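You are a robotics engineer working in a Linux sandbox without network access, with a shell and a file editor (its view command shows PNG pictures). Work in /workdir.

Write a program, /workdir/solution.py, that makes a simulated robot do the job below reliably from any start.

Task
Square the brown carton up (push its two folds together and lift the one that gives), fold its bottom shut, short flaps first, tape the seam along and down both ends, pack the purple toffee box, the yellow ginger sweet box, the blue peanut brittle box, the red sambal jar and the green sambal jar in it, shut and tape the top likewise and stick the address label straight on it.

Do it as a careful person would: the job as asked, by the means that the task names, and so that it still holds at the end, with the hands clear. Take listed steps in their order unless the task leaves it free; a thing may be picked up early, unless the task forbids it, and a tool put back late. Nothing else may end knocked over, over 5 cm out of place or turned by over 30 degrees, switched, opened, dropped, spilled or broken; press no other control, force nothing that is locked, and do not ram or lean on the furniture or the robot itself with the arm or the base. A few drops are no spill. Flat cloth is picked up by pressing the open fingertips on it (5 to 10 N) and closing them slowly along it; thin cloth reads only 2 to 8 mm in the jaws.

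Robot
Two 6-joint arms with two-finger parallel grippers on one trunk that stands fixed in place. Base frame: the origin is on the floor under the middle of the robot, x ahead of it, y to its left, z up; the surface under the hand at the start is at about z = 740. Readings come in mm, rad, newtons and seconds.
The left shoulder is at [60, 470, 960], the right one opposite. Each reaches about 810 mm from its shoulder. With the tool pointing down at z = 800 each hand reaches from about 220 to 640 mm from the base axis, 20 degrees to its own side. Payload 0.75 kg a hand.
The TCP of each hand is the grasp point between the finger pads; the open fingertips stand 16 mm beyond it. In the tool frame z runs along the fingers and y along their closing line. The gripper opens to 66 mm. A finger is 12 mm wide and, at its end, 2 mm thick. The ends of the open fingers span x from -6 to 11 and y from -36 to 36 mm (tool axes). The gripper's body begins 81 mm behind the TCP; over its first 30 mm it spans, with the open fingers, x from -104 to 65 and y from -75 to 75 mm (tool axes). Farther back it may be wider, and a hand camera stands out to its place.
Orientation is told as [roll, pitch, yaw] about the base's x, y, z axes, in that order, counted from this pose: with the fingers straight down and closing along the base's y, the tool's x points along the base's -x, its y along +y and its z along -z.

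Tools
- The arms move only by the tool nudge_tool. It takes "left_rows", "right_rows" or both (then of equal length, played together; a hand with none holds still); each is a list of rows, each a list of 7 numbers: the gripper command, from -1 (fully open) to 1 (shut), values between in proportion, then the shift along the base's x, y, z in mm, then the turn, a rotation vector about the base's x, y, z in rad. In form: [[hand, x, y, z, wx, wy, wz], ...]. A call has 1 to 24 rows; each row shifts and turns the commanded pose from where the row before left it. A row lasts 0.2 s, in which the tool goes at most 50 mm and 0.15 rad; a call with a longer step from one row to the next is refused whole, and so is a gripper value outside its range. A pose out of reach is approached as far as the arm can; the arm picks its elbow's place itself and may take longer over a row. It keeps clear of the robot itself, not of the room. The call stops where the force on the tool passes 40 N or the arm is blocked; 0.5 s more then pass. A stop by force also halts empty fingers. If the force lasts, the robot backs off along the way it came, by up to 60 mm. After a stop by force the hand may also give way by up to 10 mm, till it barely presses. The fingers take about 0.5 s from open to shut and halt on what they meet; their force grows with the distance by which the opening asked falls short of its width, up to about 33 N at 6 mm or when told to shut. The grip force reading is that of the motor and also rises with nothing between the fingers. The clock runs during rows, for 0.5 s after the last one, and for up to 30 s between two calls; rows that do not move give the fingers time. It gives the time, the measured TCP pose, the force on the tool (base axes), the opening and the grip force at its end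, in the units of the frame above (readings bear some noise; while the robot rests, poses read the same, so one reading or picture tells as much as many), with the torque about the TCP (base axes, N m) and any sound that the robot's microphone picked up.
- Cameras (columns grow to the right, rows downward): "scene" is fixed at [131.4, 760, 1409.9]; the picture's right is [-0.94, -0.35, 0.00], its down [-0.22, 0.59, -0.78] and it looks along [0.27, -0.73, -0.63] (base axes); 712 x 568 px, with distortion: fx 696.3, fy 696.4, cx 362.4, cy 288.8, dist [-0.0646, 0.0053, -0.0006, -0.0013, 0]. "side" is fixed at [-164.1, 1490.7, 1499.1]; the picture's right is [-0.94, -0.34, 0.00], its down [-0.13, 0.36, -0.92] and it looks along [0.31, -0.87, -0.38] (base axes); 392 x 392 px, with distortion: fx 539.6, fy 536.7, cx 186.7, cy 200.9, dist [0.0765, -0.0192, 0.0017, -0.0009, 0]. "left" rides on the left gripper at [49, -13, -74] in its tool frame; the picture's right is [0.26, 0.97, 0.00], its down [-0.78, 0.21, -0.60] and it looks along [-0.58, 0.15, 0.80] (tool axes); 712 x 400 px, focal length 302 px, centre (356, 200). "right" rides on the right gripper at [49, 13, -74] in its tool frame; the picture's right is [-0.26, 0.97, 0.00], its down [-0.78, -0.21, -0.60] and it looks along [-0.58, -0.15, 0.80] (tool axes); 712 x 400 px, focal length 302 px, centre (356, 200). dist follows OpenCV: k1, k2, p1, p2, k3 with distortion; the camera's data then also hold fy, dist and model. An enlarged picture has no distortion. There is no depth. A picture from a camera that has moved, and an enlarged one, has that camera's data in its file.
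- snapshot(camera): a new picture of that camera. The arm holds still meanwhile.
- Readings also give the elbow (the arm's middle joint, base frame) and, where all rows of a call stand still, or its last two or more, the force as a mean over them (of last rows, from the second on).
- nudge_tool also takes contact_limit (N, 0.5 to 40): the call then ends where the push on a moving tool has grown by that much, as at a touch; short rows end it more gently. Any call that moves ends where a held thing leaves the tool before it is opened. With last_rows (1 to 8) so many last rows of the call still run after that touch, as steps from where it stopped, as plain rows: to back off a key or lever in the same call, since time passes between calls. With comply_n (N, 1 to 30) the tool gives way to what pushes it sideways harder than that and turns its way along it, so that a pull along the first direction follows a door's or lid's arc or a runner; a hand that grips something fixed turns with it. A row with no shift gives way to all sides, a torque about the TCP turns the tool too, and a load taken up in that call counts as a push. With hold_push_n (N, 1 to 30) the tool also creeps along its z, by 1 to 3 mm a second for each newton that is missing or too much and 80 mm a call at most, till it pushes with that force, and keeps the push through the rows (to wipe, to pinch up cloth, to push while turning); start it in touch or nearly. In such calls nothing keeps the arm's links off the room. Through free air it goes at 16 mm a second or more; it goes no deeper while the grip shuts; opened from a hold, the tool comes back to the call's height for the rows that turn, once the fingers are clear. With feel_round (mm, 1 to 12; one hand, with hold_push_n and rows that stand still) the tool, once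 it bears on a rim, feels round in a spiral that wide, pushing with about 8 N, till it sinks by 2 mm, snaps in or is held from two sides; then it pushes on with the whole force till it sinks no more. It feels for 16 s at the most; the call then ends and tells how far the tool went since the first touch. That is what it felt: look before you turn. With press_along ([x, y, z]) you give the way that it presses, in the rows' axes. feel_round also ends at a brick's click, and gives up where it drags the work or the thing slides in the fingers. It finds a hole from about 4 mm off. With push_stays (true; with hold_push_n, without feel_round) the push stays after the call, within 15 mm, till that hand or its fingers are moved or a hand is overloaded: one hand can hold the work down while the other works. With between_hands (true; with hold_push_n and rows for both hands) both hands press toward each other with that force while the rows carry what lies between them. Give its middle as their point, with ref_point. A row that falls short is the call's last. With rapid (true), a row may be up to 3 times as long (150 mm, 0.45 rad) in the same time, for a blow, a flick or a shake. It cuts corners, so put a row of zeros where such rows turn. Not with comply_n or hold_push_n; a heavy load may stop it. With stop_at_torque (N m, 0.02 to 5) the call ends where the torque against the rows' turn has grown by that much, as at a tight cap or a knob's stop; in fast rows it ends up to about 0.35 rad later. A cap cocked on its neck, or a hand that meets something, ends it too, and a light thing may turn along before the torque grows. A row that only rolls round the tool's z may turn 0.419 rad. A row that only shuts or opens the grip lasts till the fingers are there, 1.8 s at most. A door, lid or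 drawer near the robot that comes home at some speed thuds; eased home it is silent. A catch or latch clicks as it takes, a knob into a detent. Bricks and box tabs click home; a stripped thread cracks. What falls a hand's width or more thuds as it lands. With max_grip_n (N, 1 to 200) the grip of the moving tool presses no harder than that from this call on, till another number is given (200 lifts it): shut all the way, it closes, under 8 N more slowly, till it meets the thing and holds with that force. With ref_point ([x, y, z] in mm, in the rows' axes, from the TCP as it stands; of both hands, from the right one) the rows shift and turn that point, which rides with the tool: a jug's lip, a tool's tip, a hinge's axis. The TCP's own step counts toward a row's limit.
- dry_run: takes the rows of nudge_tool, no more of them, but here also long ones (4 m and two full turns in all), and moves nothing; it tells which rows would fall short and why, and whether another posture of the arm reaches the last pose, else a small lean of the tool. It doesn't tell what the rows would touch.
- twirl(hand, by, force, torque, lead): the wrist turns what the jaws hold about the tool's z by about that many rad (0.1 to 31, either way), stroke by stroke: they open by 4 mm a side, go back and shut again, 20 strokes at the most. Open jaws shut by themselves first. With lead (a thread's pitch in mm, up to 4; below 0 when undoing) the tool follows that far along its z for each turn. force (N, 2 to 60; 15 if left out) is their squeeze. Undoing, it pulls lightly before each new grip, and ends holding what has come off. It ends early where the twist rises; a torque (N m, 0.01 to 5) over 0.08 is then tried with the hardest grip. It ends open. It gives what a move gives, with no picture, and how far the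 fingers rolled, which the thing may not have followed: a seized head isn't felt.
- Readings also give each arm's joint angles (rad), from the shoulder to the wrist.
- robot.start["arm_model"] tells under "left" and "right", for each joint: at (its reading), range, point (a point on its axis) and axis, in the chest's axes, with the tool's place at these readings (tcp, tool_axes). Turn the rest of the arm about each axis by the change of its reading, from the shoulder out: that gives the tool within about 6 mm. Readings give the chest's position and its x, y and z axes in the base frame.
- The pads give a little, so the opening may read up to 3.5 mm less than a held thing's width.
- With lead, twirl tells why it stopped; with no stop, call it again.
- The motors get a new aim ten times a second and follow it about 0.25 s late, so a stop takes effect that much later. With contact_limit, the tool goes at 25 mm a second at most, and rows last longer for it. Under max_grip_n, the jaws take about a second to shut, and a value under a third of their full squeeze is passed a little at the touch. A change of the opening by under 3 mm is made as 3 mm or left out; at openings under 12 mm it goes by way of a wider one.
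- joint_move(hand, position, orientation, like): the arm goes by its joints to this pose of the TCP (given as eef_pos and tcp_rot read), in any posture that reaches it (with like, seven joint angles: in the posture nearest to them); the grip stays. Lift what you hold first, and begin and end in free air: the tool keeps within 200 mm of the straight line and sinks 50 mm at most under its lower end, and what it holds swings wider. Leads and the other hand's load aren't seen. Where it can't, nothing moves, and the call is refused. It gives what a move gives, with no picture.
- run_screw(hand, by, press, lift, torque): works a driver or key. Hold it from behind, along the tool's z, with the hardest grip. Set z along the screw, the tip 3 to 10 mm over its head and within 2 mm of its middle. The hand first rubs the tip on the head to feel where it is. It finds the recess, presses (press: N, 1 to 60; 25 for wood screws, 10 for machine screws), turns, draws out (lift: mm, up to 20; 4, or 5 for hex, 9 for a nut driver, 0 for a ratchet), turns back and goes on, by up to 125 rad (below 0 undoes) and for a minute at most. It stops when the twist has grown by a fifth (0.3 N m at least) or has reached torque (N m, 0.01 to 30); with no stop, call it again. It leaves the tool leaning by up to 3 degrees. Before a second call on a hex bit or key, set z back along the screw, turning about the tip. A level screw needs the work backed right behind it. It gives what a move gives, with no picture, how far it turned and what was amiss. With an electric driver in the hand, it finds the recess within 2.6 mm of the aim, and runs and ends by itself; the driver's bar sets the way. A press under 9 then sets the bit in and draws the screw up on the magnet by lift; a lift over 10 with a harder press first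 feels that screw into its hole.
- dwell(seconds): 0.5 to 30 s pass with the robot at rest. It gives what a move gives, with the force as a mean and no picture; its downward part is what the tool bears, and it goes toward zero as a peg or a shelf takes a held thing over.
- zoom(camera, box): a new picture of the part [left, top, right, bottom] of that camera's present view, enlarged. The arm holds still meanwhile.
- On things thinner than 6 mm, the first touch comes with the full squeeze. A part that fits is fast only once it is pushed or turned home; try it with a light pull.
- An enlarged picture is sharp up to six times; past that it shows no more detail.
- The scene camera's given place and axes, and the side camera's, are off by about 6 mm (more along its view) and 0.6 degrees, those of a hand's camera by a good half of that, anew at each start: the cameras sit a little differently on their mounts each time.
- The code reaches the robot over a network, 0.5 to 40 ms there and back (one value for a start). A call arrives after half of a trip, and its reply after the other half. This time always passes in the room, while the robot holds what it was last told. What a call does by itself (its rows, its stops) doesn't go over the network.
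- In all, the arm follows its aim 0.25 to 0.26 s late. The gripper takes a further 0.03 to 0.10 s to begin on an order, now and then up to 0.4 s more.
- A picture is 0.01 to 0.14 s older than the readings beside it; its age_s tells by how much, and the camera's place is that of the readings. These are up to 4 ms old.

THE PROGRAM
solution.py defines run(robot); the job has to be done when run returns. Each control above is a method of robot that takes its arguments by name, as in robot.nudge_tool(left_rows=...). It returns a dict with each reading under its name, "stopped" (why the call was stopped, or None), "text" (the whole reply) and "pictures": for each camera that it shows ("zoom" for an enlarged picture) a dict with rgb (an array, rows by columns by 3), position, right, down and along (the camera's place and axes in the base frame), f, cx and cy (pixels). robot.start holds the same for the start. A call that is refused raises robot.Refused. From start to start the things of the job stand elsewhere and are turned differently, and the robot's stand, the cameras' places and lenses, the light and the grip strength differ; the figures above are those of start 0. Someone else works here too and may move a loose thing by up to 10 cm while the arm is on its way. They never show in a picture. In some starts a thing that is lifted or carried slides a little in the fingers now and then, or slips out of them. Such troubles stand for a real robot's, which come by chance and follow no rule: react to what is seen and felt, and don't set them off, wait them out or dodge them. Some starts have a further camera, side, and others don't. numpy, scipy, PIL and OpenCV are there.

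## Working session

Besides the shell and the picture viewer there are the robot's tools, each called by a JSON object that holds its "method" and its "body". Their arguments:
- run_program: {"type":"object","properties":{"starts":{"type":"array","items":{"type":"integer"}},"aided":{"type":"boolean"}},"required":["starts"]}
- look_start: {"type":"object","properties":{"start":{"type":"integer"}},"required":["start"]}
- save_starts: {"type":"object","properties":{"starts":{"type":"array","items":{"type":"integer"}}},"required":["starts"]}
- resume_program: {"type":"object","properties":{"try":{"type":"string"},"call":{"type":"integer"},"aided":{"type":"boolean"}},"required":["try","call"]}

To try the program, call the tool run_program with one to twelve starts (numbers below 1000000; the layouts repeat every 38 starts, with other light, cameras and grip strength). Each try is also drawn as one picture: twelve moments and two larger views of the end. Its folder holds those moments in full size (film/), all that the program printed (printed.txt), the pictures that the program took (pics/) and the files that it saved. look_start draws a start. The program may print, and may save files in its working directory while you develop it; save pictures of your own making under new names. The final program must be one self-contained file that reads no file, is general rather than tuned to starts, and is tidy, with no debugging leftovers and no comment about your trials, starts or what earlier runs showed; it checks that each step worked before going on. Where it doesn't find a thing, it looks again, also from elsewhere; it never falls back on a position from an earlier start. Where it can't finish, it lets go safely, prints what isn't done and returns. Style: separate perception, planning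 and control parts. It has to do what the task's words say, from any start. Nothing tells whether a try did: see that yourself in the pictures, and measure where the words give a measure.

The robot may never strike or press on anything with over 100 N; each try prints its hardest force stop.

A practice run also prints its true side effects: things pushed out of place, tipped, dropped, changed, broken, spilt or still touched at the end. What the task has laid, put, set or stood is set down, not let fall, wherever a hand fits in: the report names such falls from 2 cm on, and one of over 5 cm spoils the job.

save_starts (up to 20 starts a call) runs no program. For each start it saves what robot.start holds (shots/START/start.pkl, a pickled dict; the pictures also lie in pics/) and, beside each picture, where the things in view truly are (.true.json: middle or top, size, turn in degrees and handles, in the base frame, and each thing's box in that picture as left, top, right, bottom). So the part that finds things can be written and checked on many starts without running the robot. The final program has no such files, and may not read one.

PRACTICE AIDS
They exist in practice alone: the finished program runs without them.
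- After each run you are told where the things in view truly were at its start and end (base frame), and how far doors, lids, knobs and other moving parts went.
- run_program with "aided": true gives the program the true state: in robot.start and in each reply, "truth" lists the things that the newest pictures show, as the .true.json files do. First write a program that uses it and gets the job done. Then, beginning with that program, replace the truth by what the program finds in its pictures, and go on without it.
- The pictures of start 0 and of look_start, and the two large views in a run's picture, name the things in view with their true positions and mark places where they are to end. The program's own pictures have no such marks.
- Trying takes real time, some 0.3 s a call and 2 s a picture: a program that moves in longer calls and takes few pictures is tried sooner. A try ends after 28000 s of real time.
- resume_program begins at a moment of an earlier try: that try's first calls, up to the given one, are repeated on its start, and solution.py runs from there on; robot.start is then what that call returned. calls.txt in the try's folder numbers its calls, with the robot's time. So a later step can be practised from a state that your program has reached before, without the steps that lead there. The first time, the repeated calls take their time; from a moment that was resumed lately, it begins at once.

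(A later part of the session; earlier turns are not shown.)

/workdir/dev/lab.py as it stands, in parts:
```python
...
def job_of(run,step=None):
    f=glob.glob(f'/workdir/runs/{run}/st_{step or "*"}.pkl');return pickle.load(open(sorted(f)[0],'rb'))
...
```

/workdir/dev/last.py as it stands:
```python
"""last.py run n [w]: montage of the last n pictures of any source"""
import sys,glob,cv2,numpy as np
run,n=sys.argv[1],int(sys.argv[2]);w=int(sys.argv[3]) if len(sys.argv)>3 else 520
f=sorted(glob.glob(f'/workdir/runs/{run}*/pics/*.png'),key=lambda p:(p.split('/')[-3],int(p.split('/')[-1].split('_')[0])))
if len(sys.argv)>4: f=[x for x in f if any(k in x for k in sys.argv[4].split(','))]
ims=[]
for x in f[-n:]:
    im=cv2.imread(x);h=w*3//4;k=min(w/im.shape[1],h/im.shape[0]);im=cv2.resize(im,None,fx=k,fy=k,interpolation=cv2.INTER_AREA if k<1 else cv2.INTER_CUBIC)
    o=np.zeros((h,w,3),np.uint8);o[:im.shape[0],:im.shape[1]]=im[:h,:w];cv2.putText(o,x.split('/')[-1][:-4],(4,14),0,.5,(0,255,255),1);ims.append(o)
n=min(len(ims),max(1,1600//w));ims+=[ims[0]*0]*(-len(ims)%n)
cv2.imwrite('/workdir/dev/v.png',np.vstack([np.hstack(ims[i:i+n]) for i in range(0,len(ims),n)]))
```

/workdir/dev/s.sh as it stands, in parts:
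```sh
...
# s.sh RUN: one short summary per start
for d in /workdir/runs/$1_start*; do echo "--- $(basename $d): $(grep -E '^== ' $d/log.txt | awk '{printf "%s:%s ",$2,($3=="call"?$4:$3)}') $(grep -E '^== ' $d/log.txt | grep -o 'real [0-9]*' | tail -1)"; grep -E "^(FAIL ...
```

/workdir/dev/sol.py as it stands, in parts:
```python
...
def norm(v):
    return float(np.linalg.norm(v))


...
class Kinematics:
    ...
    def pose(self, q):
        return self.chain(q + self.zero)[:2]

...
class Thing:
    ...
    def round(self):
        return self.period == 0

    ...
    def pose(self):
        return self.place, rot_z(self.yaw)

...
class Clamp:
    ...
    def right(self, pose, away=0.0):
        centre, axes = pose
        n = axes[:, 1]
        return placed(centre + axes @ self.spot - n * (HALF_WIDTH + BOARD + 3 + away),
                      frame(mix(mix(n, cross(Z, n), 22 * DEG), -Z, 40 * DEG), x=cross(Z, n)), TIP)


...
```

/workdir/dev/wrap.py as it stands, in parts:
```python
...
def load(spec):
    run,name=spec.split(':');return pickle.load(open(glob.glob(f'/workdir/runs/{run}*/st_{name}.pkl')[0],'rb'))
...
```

```bash
cd /workdir; for s in 44 60 39; do echo "-- $s"; awk '/== stand_up/{f=1} /== shut_bottom|== fail/{f=0} f' runs/117_start$s/log.txt | tail -12 | sed 's/ T 0.*//; s/(the readings.*//; s/ w8[0-9]~*,8[0-9]~*//' | cut -c1-200; grep FAIL runs/117_start$s/log.txt | sed 's/.*@//'; done; cd dev; python3 - <<'E'
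import cv2,glob,numpy as np
V=[]
for s in (44,60):
    P=sorted(glob.glob(f'/workdir/runs/117_start{s}/pics/*scene.png'),key=lambda p:int(p.split('/')[-1].split('_')[0]))[-4:]
    V.append(np.hstack([cv2.resize(cv2.imread(p),(400,320)) for p in P]))
cv2.imwrite('v.png',np.vstack(V))
E
```

```text
-- 44
  15 L[-65  47 112]m[4 6 5]F[-5  9  0] R[-17 -56 113]m[-8  2  3]F[  2 -12  -1] T[316, -146, 878] -34/90 B 91 89 20 15
  32 L[-60  37 110]m[-1 -3  1]F[-2  7  4] R[-26 -33 112]m[ 2 -2 -2]F[ 1 -4  4] T[314, -148, 876] -36/90 B 91 89 40 25
  47 L[-60  23 102]m[-2 -2 -1]F[1 5 5] R[-26 -23 101]m[3 1 1]F[ 1 -3  4] T[314, -148, 876] -36/90 B 91 89 54 41
  68 L[-60  23 101]m[-1 -2  1]F[1 5 7] R[-25 -11  83]m[3 2 1]F[1 0 3] T[314, -148, 876] -36/90 B 91 89 74 42
  88 L[-60  22 101]m[-2 -2  0]F[2 4 6] R[-24  -3  65]m[ 3  1 -2]F[0 0 7] T[314, -148, 876] -36/90 B 91 90 90 42
  90 L[-60  22 101]m[-2 -2  0]F[1 4 6] R[-23  -3  65]m[ 2  0 -4]F[ 0 -1  9] T[314, -148, 876] -36/90 B 91 90 90 43
  68 L[-62   4  87]m[-1  3 -3]F[1 0 8] R[-22 -13  56]m[-2 -2 -1]F[-1  2 10] T[308, -157, 876] -36/90 B 91 90 90 62
  88 L[-60   3  83]m[ -3  -1 -20]F[-14   6  26] R[-20 -15  56]m[-4 -1  0]F[ 0 -5 11] T[309, -158, 876] -36/90 B 91 90 90 68
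  90 L[-60   3  83]m[ -4  -2 -22]F[-13   6  27] R[-20 -15  55]m[-4  0  1]F[ 0 -5 11] T[309, -159, 876] -36/90 B 91 90 90 68
  both L[-56   1  76]m[ -4  -1 -22]F[-9  2 23] R[-20 -15  55]m[-4 -1  1]F[ 0  0 10] T[309, -158, 876] -36/90 B 91 90 90 68
  [248] stopped in row 6 (left hand): the force on the tool passed its limit at 44 N 
FAIL Touch('an arm could not go on: stopped in row 6 (left hand): the force on the tool passed its limit at 44 N 
 shut_bottom:2234 > straddle:2216 > follow:1573 > play:1536
-- 60
  15 L[-64  48 112]m[3 4 5]F[-3  7  0] R[-15 -54 113]m[-9  0  3]F[  2 -10  -1] T[335, -113, 877] -34/90 B 89 90 20 15 T -0~ 0~ 0 0~
  32 L[-61  37 109]m[-1 -3  2]F[-3  5  5] R[-21 -33 110]m[-3 -2  1]F[ 3 -4  3] T[336, -115, 876] -34/90 B 89 90 39 28 T -0 0~ 0~ 0~
  47 L[-61  25 102]m[-1 -4 -1]F[0 3 6] R[-22 -22  98]m[-1  1  4]F[ 3 -1  5] T[335, -116, 877] -34/90 B 89 90 55 41 T -0~ 0~ 2 0~
  68 L[-61  25 102]m[-1 -4  0]F[1 4 6] R[-24 -12  84]m[2 4 0]F[ 2 -1  4] T[335, -116, 876] -34/90 B 89 90 71 42 T -0~ 0~ 2 0~
  88 L[-61  25 102]m[-1 -4  0]F[2 4 6] R[-25  -3  64]m[ 4  0 -1]F[2 0 5] T[335, -116, 876] -34/90 B 90 90 90 42 T -0~ 0~ 2 0~
  90 L[-61  24 102]m[-1 -4  0]F[2 3 7] R[-24  -3  64]m[ 3  0 -3]F[1 0 7] T[335, -116, 876] -34/90 B 90 90 90 42 T -0~ 0~ 2 0~
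  68 L[-62   5  85]m[ 0  2 -1]F[2 3 8] R[-25 -14  59]m[ 1 -1 -3]F[-1  2 10] T[332, -121, 876] -34/90 B 90 90 90 66 T -0~ 0~ 6 0~
  88 L[-63   1  74]m[  0   1 -11]F[-9  3 17] R[-25 -15  58]m[ 1  0 -2]F[0 0 9] T[332, -121, 876] -34/90 B 90 90 90 78 T -0~ 0~ 6 0~
  90 L[-62   1  73]m[ -2   1 -12]F[-12   5  24] R[-25 -16  57]m[ 0  1 -2]F[ 2 -2  8] T[331, -122, 876] -34/90 B 90 90 90 80 T -0~ 0~ 6 0~
  both L[-59  -2  64]m[ -1   3 -10]F[-11   4  24] R[-26 -17  57]m[ 1  1 -2]F[ 0 -1  9] T[331, -122, 876] -34/90 B 90 90 90 82 T -0 0~ 6~ 0~
  [263] stopped in row 7 (left hand): the force on the tool passed its limit at 42 N 
FAIL Touch('an arm could not go on: stopped in row 7 (left hand): the force on the tool passed its limit at 42 N 
 shut_bottom:2234 > straddle:2216 > follow:1573 > play:1536
-- 39
  take L[-60  84 115]m[ 0 -1 -1]F[0 0 1] R[-24 -86 116]m[-1  1 -1]F[0 0 2] T[333, -151, 876] -38/90 B 94 94 -0 -2
  15 L[-66  47 112]m[5 5 4]F[-6  8  0] R[-17 -56 112]m[-7  2  5]F[  2 -11   0] T[341, -154, 876] -35/90 B 94 94 17 15
  32 L[-59  43 110]m[-2 -8  1]F[-2  8  3] R[-21 -35 110]m[-3  0  1]F[ 2 -6  3] T[342, -149, 876] -38/90 B 93 94 32 28
  47 L[-59  27 100]m[-2 -6  2]F[0 5 5] R[-21 -21  98]m[-2  0  4]F[ 3 -3  3] T[340, -151, 876] -38/90 B 93 94 52 46
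  68 L[-59  26  99]m[-3 -5  3]F[-1  6  4] R[-22  -9  85]m[ 0  1 -1]F[ 1 -1  3] T[340, -151, 876] -38/90 B 93 94 69 48
  88 L[-60  22 100]m[-2 -2  2]F[1 4 4] R[-25  -3  64]m[3 0 0]F[1 1 4] T[339, -153, 876] -38/90 B 91 90 90 48
  90 L[-60  22  98]m[-2 -2  3]F[1 6 4] R[-25  -3  63]m[ 4  0 -2]F[ 2 -1  7] T[338, -153, 876] -38/90 B 91 90 90 48
  68 L[-62   6  86]m[-1  1 -3]F[1 1 6] R[-25 -13  58]m[ 1 -2 -2]F[ 0  2 10] T[334, -160, 876] -38/90 B 90 90 90 65
  88 L[-62   2  73]m[ -1   0 -10]F[-5  3 15] R[-25 -13  57]m[ 1 -2 -2]F[ 0  1 10] T[334, -160, 876] -38/90 B 90 90 90 81
  90 L[-63   1  64]m[-1  1 -3]F[-5  3 15] R[-26 -14  58]m[ 1 -1 -2]F[1 1 9] T[334, -160, 876] -38/90 B 90 90 90 90
  both L[-59  -2  56]m[-1  2 -2]F[-4  3 16] R[-25 -14  58]m[ 1 -2 -2]F[ 1  1 10] T[334, -160, 876] -38/90 B 90 90 90 90
  end L[-59   1  57]m[-1 -1 -2]F[ 3 -1 23] R[ 22 -64 148]m[ 3 -2 -2]F[ 1  3 -1] T[335, -158, 876] -38/90 B 90 90 90 90
```

View /workdir/dev/v.png

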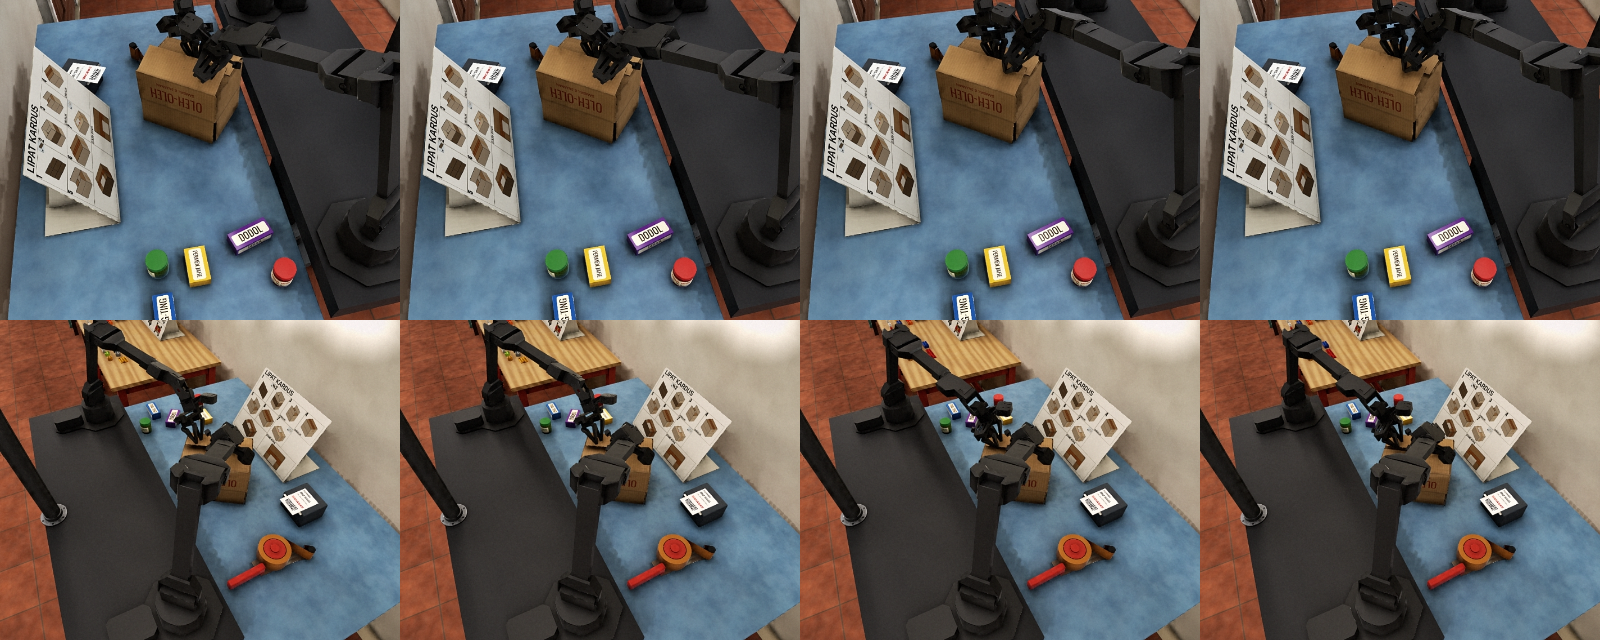

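```bash
cd /workdir; awk '/== tape /{f=1} f' runs/117_start111/log.txt | sed 's/ T [-0-9].*//; s/(the readings.*//; s/ w8[0-9]~*,8[0-9]~*//; s/ up\[.*sh/ sh/;s/ B [-0-9~ ]*$//' | cut -c1-170 | head -50; echo; awk '/== shut_top /{f=1} f' runs/117_start53/log.txt | sed 's/rip[ ,]*//g' | cut -c1-170 | tail -12
```

```text
== tape call 345 sim 443 real 886 T[307, -95, 876] -34/90
  err [4 2 2] rot [0 0 0] L [-13  87 -19] [-81  87 -18] R [-45 -94 -17] F [ 7  6 -1] [-6 -9  1]
  err [3 1 3] rot [-1  0  0] L [-14  88 -17] [-82  89 -17] R [-47 -93 -18] F [ 5  9 -2] [ -5 -12   0]
  err [0 2 3] rot [-2  0  0] L [-11  91 -14] [-79  91 -15] R [-47 -91 -18] F [ 2 10 -2] [ -3 -12   0]
   M[367  70 876] yaw-2 cor90 sh0.98 | T[370, -15, 876] 0/90
  err [ 3  4 14] rot [0 0 0] L [ 34  86 -15] [-34  86 -14] R [ -3 -92 -14] F [-1 11  1] [ -2 -11   2]
  err [ 0  3 14] rot [ 2 -1  0] L [ 36  86 -15] [-32  86 -14] R [ -3 -92 -14] F [ 3 13 -1] [ -2 -14  -2]
  err [-7  4  7] rot [2 0 0] L [ 35  87 -12] [-33  87 -11] R [ -3 -91  -4] F [ 1 15 -1] [ -2 -17  -1]
  err [-6  3 -5] rot [3 0 0] L [38 86 -8] [-30  86  -8] R [  6 -91   1] F [-1 15  2] [ -1 -16  -1]
  err [  6   2 -13] rot [ 3  0 -1] L [44 87 -9] [-24  87  -8] R [ 16 -90   0] F [ 0 13 -3] [ -3 -16   1]
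  err [18  4 -9] rot [1 1 0] L [ 50  87 -12] [-18  87 -12] R [ 21 -91  -7] F [ 2 15 -2] [ -1 -17  -1]
   hangs -2.46 0.97 [7.  0.  7.4]
  err [-2  4 -8] rot [ 1 86  0] L [14 88 28] [  9  87 -40] R [  7 -91   1] F [ 2 15 -2] [ -1 -16   0]
  err [ 4  4 40] rot [  2 -88  -2] L [ 36  88 -37] [33 88 31] R [ 34 -91   0] F [-1 15  1] [  2 -14   5]
  err [ 4  5 63] rot [  2 -88  -2] L [ 59  88 -38] [57 87 30] R [ 58 -91  -1] F [-1 15  1] [ -1 -15   6]
   M[452  69 864] yaw-1 cor90 sh0.97 | T[374, -13, 864] 90/92
  err [-65   1  -2] rot [0 0 2] L [ 40  86 -65] [-28  88 -65] R [  1 -89 -65] F [0 9 2] [-1 -8 -1]
  err [-69  -1  -8] rot [ 1 -1  0] L [ 42  85 -65] [-26  85 -64] R [  2 -87 -64] F [ 2 13 -2] [  1 -13  -4]
  err [-73   1  21] rot [-2 -1  0] L [ 41  86 -66] [-27  86 -65] R [  4 -84 -74] F [ 0 12  0] [ 3 -8 -4]
  err [-61   0  50] rot [-2 -1 -1] L [ 38  85 -68] [-30  85 -67] R [  2 -83 -77] F [ 0 12  0] [  3 -10  -4]
  err [-38   3  70] rot [-3 -1 -1] L [ 39  85 -71] [-29  86 -70] R [  0 -83 -82] F [ 1 11 -1] [  2 -10  -3]
  err [-11   3  81] rot [-3 -1 -1] L [ 39  86 -72] [-29  87 -72] R [  1 -82 -87] F [-2 12  1] [ 2 -9 -2]
   hangs 0.73 0.95 [-10.7   0.   22.4]
  err [-10   4  81] rot [-3 -1 -1] L [ 40  86 -72] [-28  86 -71] R [  1 -83 -87] F [-1 11  0] [  2 -10  -2]
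  [414] stopped in row 8 (left hand): the force on the tool passed its limit at 48 N 
   M[363  76 794] yaw-4 cor90 sh0.98 | T[364, -13, 876] -2/90
   twin [np.float32(0.2), np.float32(0.11), np.float32(0.09)]
  err [ 2  2 14] rot [0 0 0] L [ 33  86 -14] [-35  87 -14] R [ -4 -92 -14] F [-1  8  2] [-2 -9  2]
  err [ 0  2 14] rot [2 0 0] L [ 34  85 -16] [-34  86 -16] R [ -4 -92 -13] F [ 3 13 -2] [ -1 -14  -3]
  err [-6  4  8] rot [2 0 0] L [ 34  87 -11] [-34  87 -10] R [ -3 -91  -4] F [ 1 14  0] [ -2 -16  -2]
  err [-6  3 -4] rot [4 1 0] L [38 86 -8] [-30  86  -8] R [  5 -91   2] F [ 0 15  1] [ -1 -16  -1]
  err [  5   2 -11] rot [ 3  0 -1] L [42 88 -8] [-26  87  -8] R [ 15 -90   1] F [ 0 14 -2] [ -2 -14   2]
  err [17  4 -8] rot [ 1  1 -1] L [ 48  88 -10] [-20  87 -11] R [ 21 -91  -7] F [ 2 15 -1] [ -2 -16   0]
   hangs -2.65 0.97 [6.2 0.  7.1]
  err [  7   4 -11] rot [ 1 48  0] L [37 87 19] [ -9  87 -31] R [ 14 -91   1] F [ 2 15 -1] [ -2 -16  -1]
  err [ 4  4 39] rot [  2 -87  -2] L [ 37  88 -38] [34 88 30] R [ 34 -91   1] F [-2 17  1] [  1 -16   6]
  err [ 3  5 62] rot [  2 -87  -2] L [ 60  87 -37] [57 87 31] R [ 58 -91   0] F [-1 14  1] [  0 -16   5]
   M[451  70 864] yaw-0 cor90 sh0.97 | T[373, -13, 864] 90/92
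  err [-65   0  -3] rot [0 0 2] L [ 41  87 -63] [-27  89 -63] R [  1 -86 -64] F [-2  8  2] [ 0 -8  0]
  err [-111   12  -70] rot [-46  -2   4] L [105  93 -29] [ 37  95 -24] R [  69    6 -106] F [ 2  1 -2] [ 1  0 -2]
   M[333   2 864] yaw41 cor90 sh0.97 | T[282, 3, 864] 43/92
FAIL Trouble('the carton could not be turned over') @ turn_over:2460
== fail 467
T[282, 3, 864] 43/92
gave up

  [-136   37   58   40] R[-127    5   52]m[ -8  -5 -15] f [-6.5  1.   5.2] true[-133   -6   58] ax[ 3 -1] t59 w22 T[352, -167, 792] 142/90 
  [-136   37   58   48] R[-129   -1   33]m[-7  1  4] f [-2.6 -0.3 -0.1] true[-138  -12   37] ax[1 0] t55 w22 T[352, -167, 792] 142/90 
  [-136   37   58   55] R[-127   -1   33]m[-9  1  4] f [-3.8  0.2 -0.5] true[-138  -11   34] ax[1 0] t55 w22 T[352, -167, 792] 142/90  
  [-136   13   58   40] R[-126   -2   11]m[-10   2   2] f [-4.2  0.2  0.3] true[-139  -14   10] ax[1 0] t54 w22 T[352, -167, 792] 142/90  
  [-136    2   58   25] R[-126   -4    0]m[-10   4   2] f [-2.6  1.   0.6] true[-140  -14   -1] ax[1 0] t54 w22 T[352, -167, 792] 142/90 
  [678]  heard: snap
  [-240  110   10    0] R[-245   -4  100]m[ 5  4 10] f [-0.1 -0.7 -0.6] true[-255  -14  110] ax[0 0] t7 w22 T[352, -167, 792] 142/90  snap
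  [684] stopped in row 15 (right hand): the held thing left the tool; the commanded pose is now the measured one heard: thud
FAIL Trouble('no way for the hand to get there') @ tape_top:2604 > tape:2596 > use_gun:2320 > take_gun:2300 > g_gun:2263 > best_way:1055
== fail 716
T[352, -167, 792] 142/90 w88~,88 B 90~ 90~ 90~ 90 T 90 90 90 90
gave up
```

```bash
cd /workdir; grep -n "BALANCE *=" src/*.py; for d in runs/117_start{39,40,42,52,53,54,55,59,63} runs/114_start{38,49,51,57,73}; do echo "-- $d $(grep -c hangs $d/log.txt)"; grep -B2 -A3 -m1 hangs $d/log.txt | sed 's/ F \[.*//; s/^  err//' | cut -c1-90 | sed -n '2,4p;6p'; done; sed -n 1,40p src/24_carton.py
```

```text
src/24_carton.py:4:BALANCE = vec(0, 0, 14)
-- runs/117_start39 1
 [  9  -2 -18] rot [0 1 0] L [ 42  95 -18] [-26  95 -18] R [  9 -88 -17]
   hangs -0.56 0.97 [ 6.7  0.  -0.5]
 [  9  -2 -19] rot [1 1 0] L [ 43  95 -18] [-25  95 -19] R [  9 -88 -17]
 [ 14  -3 -14] rot [0 1 1] L [ 51  94 -13] [-17  94 -13] R [  9 -88 -17]
-- runs/117_start40 1
 [  9   3 -14] rot [-1 -1  1] L [ 40  89 -15] [-28  90 -15] R [ 12 -90 -15]
   hangs -1.89 0.97 [5.5 0.  5.6]
 [  2   3 -17] rot [-1 21  0] L [37 89 -6] [-27  89 -29] R [ 11 -90 -14]
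 [ 9  1 -8] rot [0 2 1] L [42 89 -7] [-26  90  -9] R [ 12 -90  -9]
-- runs/117_start42 1
 [  7   6 -12] rot [ 1  0 -1] L [ 37  85 -16] [-31  84 -15] R [ 12 -92 -12]
   hangs -1.93 0.97 [2.1 0.  6.5]
 [  7   6 -11] rot [ 1  0 -1] L [ 36  85 -15] [-32  85 -14] R [ 12 -92 -12]
 [11  4 -7] rot [ 0  2 -1] L [ 44  86 -12] [-24  85 -14] R [ 13 -92 -12]
-- runs/117_start52 1
 [  9   3 -13] rot [-1 -1 -1] L [ 39  89 -13] [-29  88 -12] R [  9 -93 -15]
   hangs -0.38 0.97 [4.2 0.  3.4]
 [  9   3 -14] rot [-1 -1 -1] L [ 39  89 -14] [-29  88 -13] R [  9 -93 -15]
 [ 10   2 -10] rot [ 0  0 -1] L [ 41  89 -14] [-27  88 -15] R [ 10 -92 -16]
-- runs/117_start53 1
 [  6   3 -10] rot [1 0 0] L [ 38  87 -14] [-30  87 -14] R [  7 -87 -12]
   hangs -4.2 0.98 [ 3.   0.  11.1]
 [  6   3 -10] rot [ 1  0 -1] L [ 37  88 -13] [-31  88 -12] R [  7 -87 -13]
 [ 4  2 -2] rot [0 4 0] L [37 88 -8] [-31  87 -14] R [  7 -89  -5]
-- runs/117_start54 1
 [ 8  2 -9] rot [1 0 0] L [ 40  89 -13] [-28  90 -13] R [ 13 -87 -10]
   hangs -2.75 0.98 [4.  0.  9.1]
 [  3   2 -12] rot [ 1 28  0] L [39 89  3] [-21  89 -30] R [ 12 -86  -8]
 [-7 15 67] rot [-6 51 17] L [-21  67  71] [-60  89  20] R [-59 -90  28]
-- runs/117_start55 1
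 [  2   7 -14] rot [-1  0 -1] L [ 32  86 -15] [-36  84 -15] R [  9 -95 -14]
   hangs -0.63 0.97 [1.1 0.  2.6]
 [  2   7 -15] rot [ 0  1 -1] L [ 34  86 -15] [-34  84 -16] R [  9 -95 -14]
 [  4   6 -11] rot [ 0  1 -1] L [ 39  85 -11] [-29  84 -11] R [ 10 -95 -14]
-- runs/117_start59 1
 [ 11   7 -14] rot [-1 -1 -1] L [ 42  85 -16] [-26  84 -15] R [ 14 -95 -16]
   hangs -0.76 0.98 [3.4 0.  4.5]
 [ 10   7 -14] rot [-1  0 -1] L [ 41  85 -15] [-27  84 -15] R [ 14 -95 -17]
 [15  5 -9] rot [ 0  1 -1] L [ 48  85 -16] [-20  84 -17] R [ 15 -96 -16]
-- runs/117_start63 1
 [  6   3 -18] rot [ 0  0 -1] L [ 37  92 -19] [-31  91 -19] R [  8 -92 -18]
   hangs -0.57 0.98 [6.1 0.  2.2]
 [  6   3 -18] rot [ 0  1 -1] L [ 38  91 -17] [-30  91 -18] R [  8 -92 -18]
 [  9   1 -11] rot [0 1 0] L [46 90 -8] [-22  90  -9] R [  7 -93 -18]
-- runs/114_start38 1
 [  7  -1 -13] rot [ 1 -1  0] L [ 37  93 -17] [-31  94 -16] R [ 12 -86 -14]
   hangs -2.01 0.97 [5.1 0.  4.9]
 [ -3  -1 -15] rot [ 1 36  0] L [34 92  1] [-21  93 -39] R [ 10 -85 -13]
 [-7 -4 -8] rot [0 2 1] L [28 93 -8] [-40  94 -11] R [ -7 -85  -9]
-- runs/114_start49 1
 [  8   6 -14] rot [ 1 -1 -1] L [ 36  86 -19] [-32  86 -18] R [ 14 -93 -16]
   hangs -1.24 0.97 [3.6 0.  3.6]
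 [  9   6 -14] rot [ 1  1 -1] L [ 40  86 -16] [-28  85 -18] R [ 13 -93 -16]
 [ 11   3 -10] rot [ 0  1 -1] L [ 45  86 -10] [-23  85 -11] R [ 13 -92 -16]
-- runs/114_start51 1
 [ 12   3 -10] rot [ 0 -1 -1] L [ 41  89 -15] [-27  88 -15] R [ 16 -90 -13]
   hangs -2.28 0.97 [7.  0.  9.4]
 [  6   3 -14] rot [ 1 29  0] L [40 89  2] [-20  89 -31] R [ 15 -90 -10]
 [-20   1   0] rot [0 1 1] L [14 89  0] [-54  90  -1] R [-21 -90  -2]
-- runs/114_start57 1
 [ 16   4 -11] rot [ 0  0 -1] L [ 44  91 -13] [-24  91 -13] R [ 21 -90 -14]
   hangs -2.81 0.98 [6.2 0.  5.8]
 [ 13   4 -15] rot [ 0 21 -1] L [46 90  0] [-18  90 -25] R [ 20 -91 -10]
 [21  2 -7] rot [0 3 0] L [56 90 -7] [-12  90 -10] R [ 21 -90 -15]
-- runs/114_start73 1
 [16  4 -7] rot [-1  0 -1] L [ 47  88 -11] [-21  87 -12] R [ 21 -90 -10]
   hangs -1.98 0.98 [ 4.9  0.  11. ]
 [17  3 -8] rot [0 3 0] L [ 50  88 -10] [-18  88 -14] R [ 20 -90 -10]
 [22  2 -2] rot [0 2 0] L [56 88 -1] [-12  88  -4] R [ 21 -90 -10]
BOARD, HALF_LENGTH, HALF_WIDTH, HALF_HEIGHT, FLAP = 3.7, 120.0, 85.0, 50.5, 85.0
END, TOP = HALF_LENGTH + BOARD, HALF_HEIGHT + 2.5
SHORT, LONG = (0, 1), (2, 3)
BALANCE = vec(0, 0, 14)
CARD_LIKING = liking(card=1, orange=0.3, red=0, yellow=0, purple=0, green=0, blue=-0.3, other=-0.3)
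ACROSS_TAPE = np.arange(-66, 66.1, 2.0)


def redness(view, grid):
    """For each row of points across a seam, how much redder its middle is than its sides, as tape makes it."""
    rgb = view.rgb_at(grid).astype(np.float32) + 5
    red = np.ma.masked_array(np.log(rgb[..., 0] / rgb[..., 1]), ~np.isin(view.colours_at(grid), (CARD, ORANGE, OTHER)))
    middle, beside = (np.ma.median(red[:, part], axis=1) for part in (abs(ACROSS_TAPE) < 13, abs(ACROSS_TAPE) > 37))
    return (middle - beside).filled(0)


class Carton:
    """The carton as twelve boards. Its x runs along the seam and its z toward the flaps that count as upper.

    Sides 0 and 1 are the short ones at -x and +x, sides 2 and 3 the long ones at -y and +y. `corner` is the
    angle from x to the short walls. A flap's angle is 0 when it is in line with its wall and 90 degrees when shut.
    """

    def __init__(self, centre, axes, corner):
        self.centre, self.axes, self.corner = centre, axes, corner
        self.upper, self.lower = np.zeros(4), np.zeros(4)
        self.score = self.share = 0.0

    @property
    def yaw(self):
        return np.arctan2(self.axes[1, 0], self.axes[0, 0])

    @property
    def pose(self):
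        return self.centre, self.axes

    def at(self, along, across, up):
        return self.centre + self.axes @ vec(along, across, up)

    def side(self, k):
```

```bash
cd /workdir/dev; cat > ta.py <<'E'
from lab import *
run='117_start53'
j,n,T=job_of(run,'survey');print(T.get('red tape gun'),j.place.gun.place,j.place.gun.yaw/DEG)
j,n,T=job_of(run,'fail');print(T.get('red tape gun'),j.place.gun.place,j.place.gun.yaw/DEG,j.gun_shift)
R=pickle.load(open(f'/workdir/runs/{run}/rec.pkl','rb'));o=None
for side,sent,q,f,t in R[-90:]:
    if side=='right':
        p,A=j.right.pose(q)
        if o is None or norm(p-o)>3: print(p.round(),np.round(A[:,2],2),np.round(A[:,1],2))
        o=p
E
python3 ta.py; sed -n 680,716p ../runs/117_start53/calls.txt | awk '{printf "%s:%s ",$1,substr($4,1,4)}'; python3 last.py 117_start53 6 520
```

```text
{'name': 'red tape gun', 'centre': [456.0, -454.0, 769.0], 'size': [307.0, 125.0, 58.0], 'yaw': 4.0, 'tilt': 0, 'foot_top_z': [740.0, 798.0], 'handles': [[363.0, -478.0, 769.0]]} [ 456.9 -453.   740. ] 4.1219825051581855
{'name': 'red tape gun', 'centre': [403.0, -511.0, 767.0], 'size': [307.0, 125.0, 58.0], 'yaw': 54.0, 'tilt': 176, 'foot_top_z': [727.0, 808.0], 'handles': [[335.0, -577.0, 761.0]]} [449.8 -71.5 740. ] -61.21121789201568 [0. 0. 0.]
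[ 439. -136. 1044.] [ 0.5  0.5 -0.7] [-0.8  0.6 -0.1]
[ 406. -110. 1044.] [ 0.5  0.4 -0.7] [-0.8  0.6 -0.2]
[ 367.  -79. 1042.] [ 0.6  0.4 -0.7] [-0.7  0.6 -0.3]
[ 321.  -43. 1035.] [ 0.7  0.3 -0.7] [-0.7  0.5 -0.5]
[ 271.   -5. 1023.] [ 0.8  0.2 -0.6] [-0.6  0.5 -0.6]
[ 239.   20. 1013.] [ 0.8  0.2 -0.6] [-0.6  0.5 -0.7]
[ 220.   33. 1007.] [ 0.8  0.2 -0.5] [-0.6  0.4 -0.7]
[192.  54. 992.] [ 0.8  0.2 -0.5] [-0.5  0.4 -0.8]
[178.  67. 978.] [ 0.9  0.2 -0.4] [-0.4  0.3 -0.8]
[174.  72. 979.] [ 0.9  0.2 -0.4] [-0.4  0.3 -0.8]
[170.  75. 980.] [ 0.9  0.2 -0.4] [-0.4  0.3 -0.8]
[183.  67. 970.] [ 0.9  0.1 -0.4] [-0.4  0.3 -0.9]
[185.  63. 957.] [ 0.9  0.1 -0.4] [-0.4  0.3 -0.8]
[185.  61. 934.] [ 0.9  0.1 -0.4] [-0.4  0.3 -0.8]
[184.  60. 923.] [ 0.9  0.1 -0.4] [-0.4  0.3 -0.8]
[ 203.   47. 1060.] [ 0.5  0.4 -0.7] [-0.8  0.6 -0.2]
[ 204.   47. 1086.] [ 0.5  0.4 -0.7] [-0.8  0.6 -0.2]
[ 281.   26. 1188.] [-0.1  0.9 -0.5] [-0.4  0.4  0.8]
[ 491. -353. 1091.] [ 0.9  0.3 -0.3] [ 0.4 -0.8  0.5]
[ 410. -476.  860.] [ 0.8  0.  -0.7] [ 0.1 -1.   0. ]
[ 411. -475.  935.] [ 0.8  0.  -0.6] [ 0.1 -1.   0. ]
[ 400. -335. 1077.] [ 0.3  0.7 -0.6] [-0.6  0.7  0.5]
[ 350. -411. 1079.] [-0.   0.3 -0.9] [-1.   0.1  0.1]
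[ 396. -385.  974.] [-0.2  0.1 -1. ] [0.3 0.9 0. ]
[ 425. -333. 1007.] [ 0.2  0.5 -0.8] [0.9 0.2 0.4]
[ 294. -395.  980.] [ 0.7  0.4 -0.6] [ 0.5 -0.9  0. ]
[ 385. -111.  959.] [-0.6  0.7 -0.3] [ 0.8  0.6 -0.2]
[ 468. -496. 1024.] [ 0.5  0.7 -0.6] [ 0.9 -0.3  0.4]
[ 287. -598.  916.] [ 0.7  0.4 -0.6] [ 0.3 -0.9 -0.2]
[ 360. -220.  949.] [-0.4  0.7 -0.6] [0.1 0.7 0.7]
[ 502. -173. 1010.] [-0.3  0.6 -0.8] [-0.6  0.5  0.6]
[ 519. -207.  967.] [-0.2  0.4 -0.9] [-0.8  0.4  0.4]
[ 520. -234.  911.] [-0.5  0.5 -0.7] [-0.7 -0.7 -0. ]
[ 466. -458. 1012.] [-0.2 -0.6 -0.8] [-0.8 -0.3  0.5]
[ 498. -529.  918.] [ 0.6  0.6 -0.6] [-0.6  0.8  0.2]
680:snap 681:nudg 682:nudg 683:nudg 684:nudg 685:join 686:nudg 687:nudg 688:nudg 689:nudg 690:snap 691:snap 692:snap 693:nudg 694:snap 695:nudg 696:snap 697:nudg 698:snap 699:nudg 700:snap 701:nudg 702:snap 703:nudg 704:snap 705:nudg 706:snap 707:nudg 708:snap 709:nudg 710:snap 711:nudg 712:snap 713:nudg 714:snap 715:nudg 716:snap 
```

View /workdir/dev/v.png

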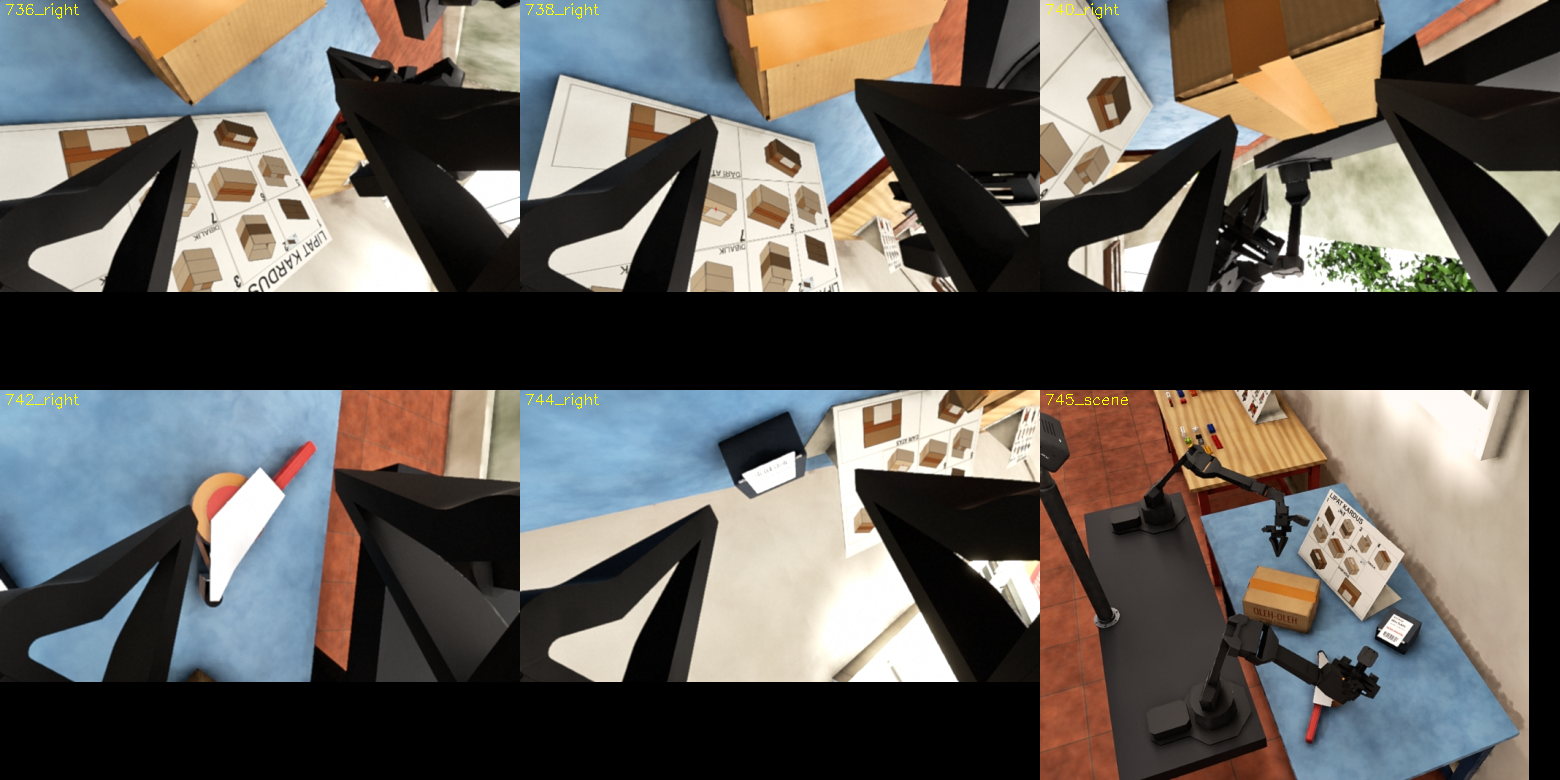

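```bash
cd /workdir; ls; wc -l src/*; cat src/54_flaps.py
```

```text
dev
pics
runs
shots
solution.py
src
start0
   209 src/10_geometry.py
   199 src/20_perception.py
   324 src/22_models.py
   183 src/24_carton.py
   232 src/30_planning.py
   222 src/32_hands.py
   292 src/40_control.py
    92 src/44_taping.py
   274 src/50_job.py
    93 src/52_square.py
   136 src/54_flaps.py
   116 src/56_tape.py
    94 src/58_move.py
    45 src/60_pack.py
    77 src/62_label.py
    64 src/90_steps.py
  2652 total

    def stand_up(self):
        """Stands the carton on its top flaps at the place where it is shut."""
        for _ in range(4):
            self.carry_by_flap()
            self.watch()
            carton = self.see_carton([self.place.carton.settled(lying) for lying in (False, True)], corner=True)
            if carton.axes[2, 2] > 0.9 and norm(flat(carton.centre - self.work)) < 25 and abs(wrap(carton.yaw - WORK_YAW)) < 10 * DEG:
                return
        raise Trouble("the carton could not be stood up")

    def carry_by_flap(self):
        rig, left, carton = self.rig, self.left, self.place.carton
        grasp, path = flap_carrying(carton, self.work)
        left.open_to(50)
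        before = shifted(grasp, -grasp[1][:, 2] * 60)
        rig.go(left, best_way(left, [(0, [before, grasp], None)])[2], self.place.obstacles(), 15)
        rig.settle(left, within=4, tries=2)
        rig.line({left: grasp})
        rig.settle(left, within=2.5, tries=2)
        rig.set_fingers({left: 0})
        DEV.say('flap', left.width)
        if 1 < left.width < 6:
            left.hold(np.array([(*TIP, 10)]))
            with contextlib.suppress(Slip, Touch):
                rig.follow({left: path[:8]})
                rig.follow({left: path[8:]})
                rig.settle(left, within=4, tries=2)
                rig.line({left: shifted(path[-1], -Z * 15)}, 8)
            left.unload()
            carton.centre, carton.axes = chained(left.aim, chained(inverse(grasp), carton.pose))
        rig.set_fingers({left: 50})
        rig.line({left: shifted(left.aim, Z * 15 - left.aim[1][:, 2] * 50)})

    def take_flaps(self, *hands):
        """Lowers the open fingers over the edges of standing flaps."""
        rig, above = self.rig, {}
        for hand in hands:
            hand.arm.open_to(hand.gap)
            above[hand.arm] = hand.pose(hand.degrees, 108)
            rig.go(hand.arm, best_way(hand.arm, [(0, [above[hand.arm]], None)])[2], self.place.obstacles(), 10)
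        rig.settle(*above, within=3.5, tries=2)
        rig.line({hand.arm: hand.pose(hand.degrees) for hand in hands})
        DEV.fl('take')

    def bend_flaps(self, hands, stages):
        """Folds flaps through the stages, given in degrees."""
        for degrees in stages:
            paths = {hand.arm: [hand.pose(t) for t in np.linspace(hand.degrees, degrees, 4)[1:]] for hand in hands}
            self.rig.follow(paths, 12, brace={hand.arm: hand.resistance(degrees) for hand in hands})
            for hand in hands:
                hand.degrees, hand.carton.upper[hand.k] = degrees, max(0, degrees) * DEG
            DEV.fl(degrees)

    def crease(self, hand):
        """Bends a short flap so far beyond shut that it will stay down."""
        self.bend_flaps([hand], (115, 135, CREASE_ANGLE, CREASE_ANGLE))
        self.rig.wait(8)

    def leave_flaps(self, *hands):
        self.rig.follow({hand.arm: [hand.pose(t) for t in np.linspace(hand.degrees, 78, 4)[1:]] + [shifted(hand.pose(78), Z * 75)]
                         for hand in hands})
        for hand in hands:
            hand.carton.upper[hand.k] = 86 * DEG

    def fold_short_flaps(self, offset, slant, flip):
        """Folds both short flaps and creases the far one; the arguments tell how the left hand stands."""
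        carton = self.place.carton
        carton.upper[:], carton.corner = 0, np.pi / 2
        stances = np.array([(0, 14, 12), (60, 25, 15), (95, 27, 18), (148, -2, 18)])
        near = FlapHand(self.left, carton, 0, 32, offset, stances * (1, 1, slant), flip)
        far = FlapHand(self.right, carton, 1, 32, 9, stances * (1, 1, -1), -1)
        self.take_flaps(near, far)
        self.bend_flaps([near, far], (20, 45, 70, 88))
        self.crease(far)
        return near, far

    def front_flap(self, offset):
        return FlapHand(self.right, self.place.carton, 2, 36, offset, ((0, 0, 24), (40, 12, 28), (90, 30, 30)), -1)

    def back_flap(self):
        return FlapHand(self.left, self.place.carton, 3, 38, -60, ((0, 0, -28), (40, 12, -28), (90, 26, -28)))

    def pin_down(self, front, newtons):
        """The hand on the shut front flap draws its inner finger out of the other flap's way."""
        front.gap = 8
        self.right.open_to(front.gap)
        self.rig.follow({self.right: [front.pose(90)] * 3}, 6, brace={self.right: -Z * 9}, learn=False)
        self.rig.follow({self.right: [front.pose(90)]}, brace={self.right: -Z * newtons})

    def straddle(self, back):
        """Leaves the left hand holding both long flaps down, astride the seam."""
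        rig, left, right, carton = self.rig, self.left, self.right, self.place.carton
        rig.follow({left: [back.pose(90, lean=0)]}, 6, brace={left: -Z * 10})
        DEV.fl('both')
        rig.follow({right: [shifted(right.aim, Z * 30), shifted(right.aim, Z * 90 + carton.axes @ (50, -50, 0))], left: [left.aim] * 2},
                   12, brace={left: -Z * 17})
        carton.upper[:] = np.pi / 2
        DEV.fl('end')

    def shut_bottom(self):
        """Both short flaps are creased to stay down. The long ones are pushed against each other while they are steep."""
        near, far = self.fold_short_flaps(-9, 1, -1)
        self.bend_flaps([far], (95,))
        self.crease(near)
        self.leave_flaps(near, far)
        self.see_carton()
        front, back = self.front_flap(-25), self.back_flap()
        self.take_flaps(back, front)
        self.bend_flaps([front, back], (15, 32, 47))
        self.bend_flaps([front], (68, 88, 90))
        self.pin_down(front, 11)
        self.bend_flaps([back], (68, 88, 90))
        self.straddle(back)

    def shut_top(self):
        """The goods leave no room to crease the near flap, so it is held until a long flap lies on it.

        The finger slides down that flap as it pushes, which keeps the carton from sliding away.
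        """
        rig, left = self.rig, self.left
        near, far = self.fold_short_flaps(22, 0.4, 1)
        self.leave_flaps(far)
        self.bend_flaps([near], (96,))
        front = self.front_flap(0)
        front.radii = (-5, 35, 55, 90), (71, 58, 58, 66)
        self.take_flaps(front)
        self.bend_flaps([front], (15, 35, 55, 72, 88, 90))
        self.pin_down(front, 16)
        rig.follow({left: [near.pose(92), shifted(near.pose(90), Z * 30), shifted(near.pose(90), Z * 100)]})
        near.carton.upper[0] = np.pi / 2
        self.see_carton()
        back = self.back_flap()
        self.take_flaps(back)
        self.bend_flaps([back], (15, 35, 55, 72, 88, 90))
        self.straddle(back)
```

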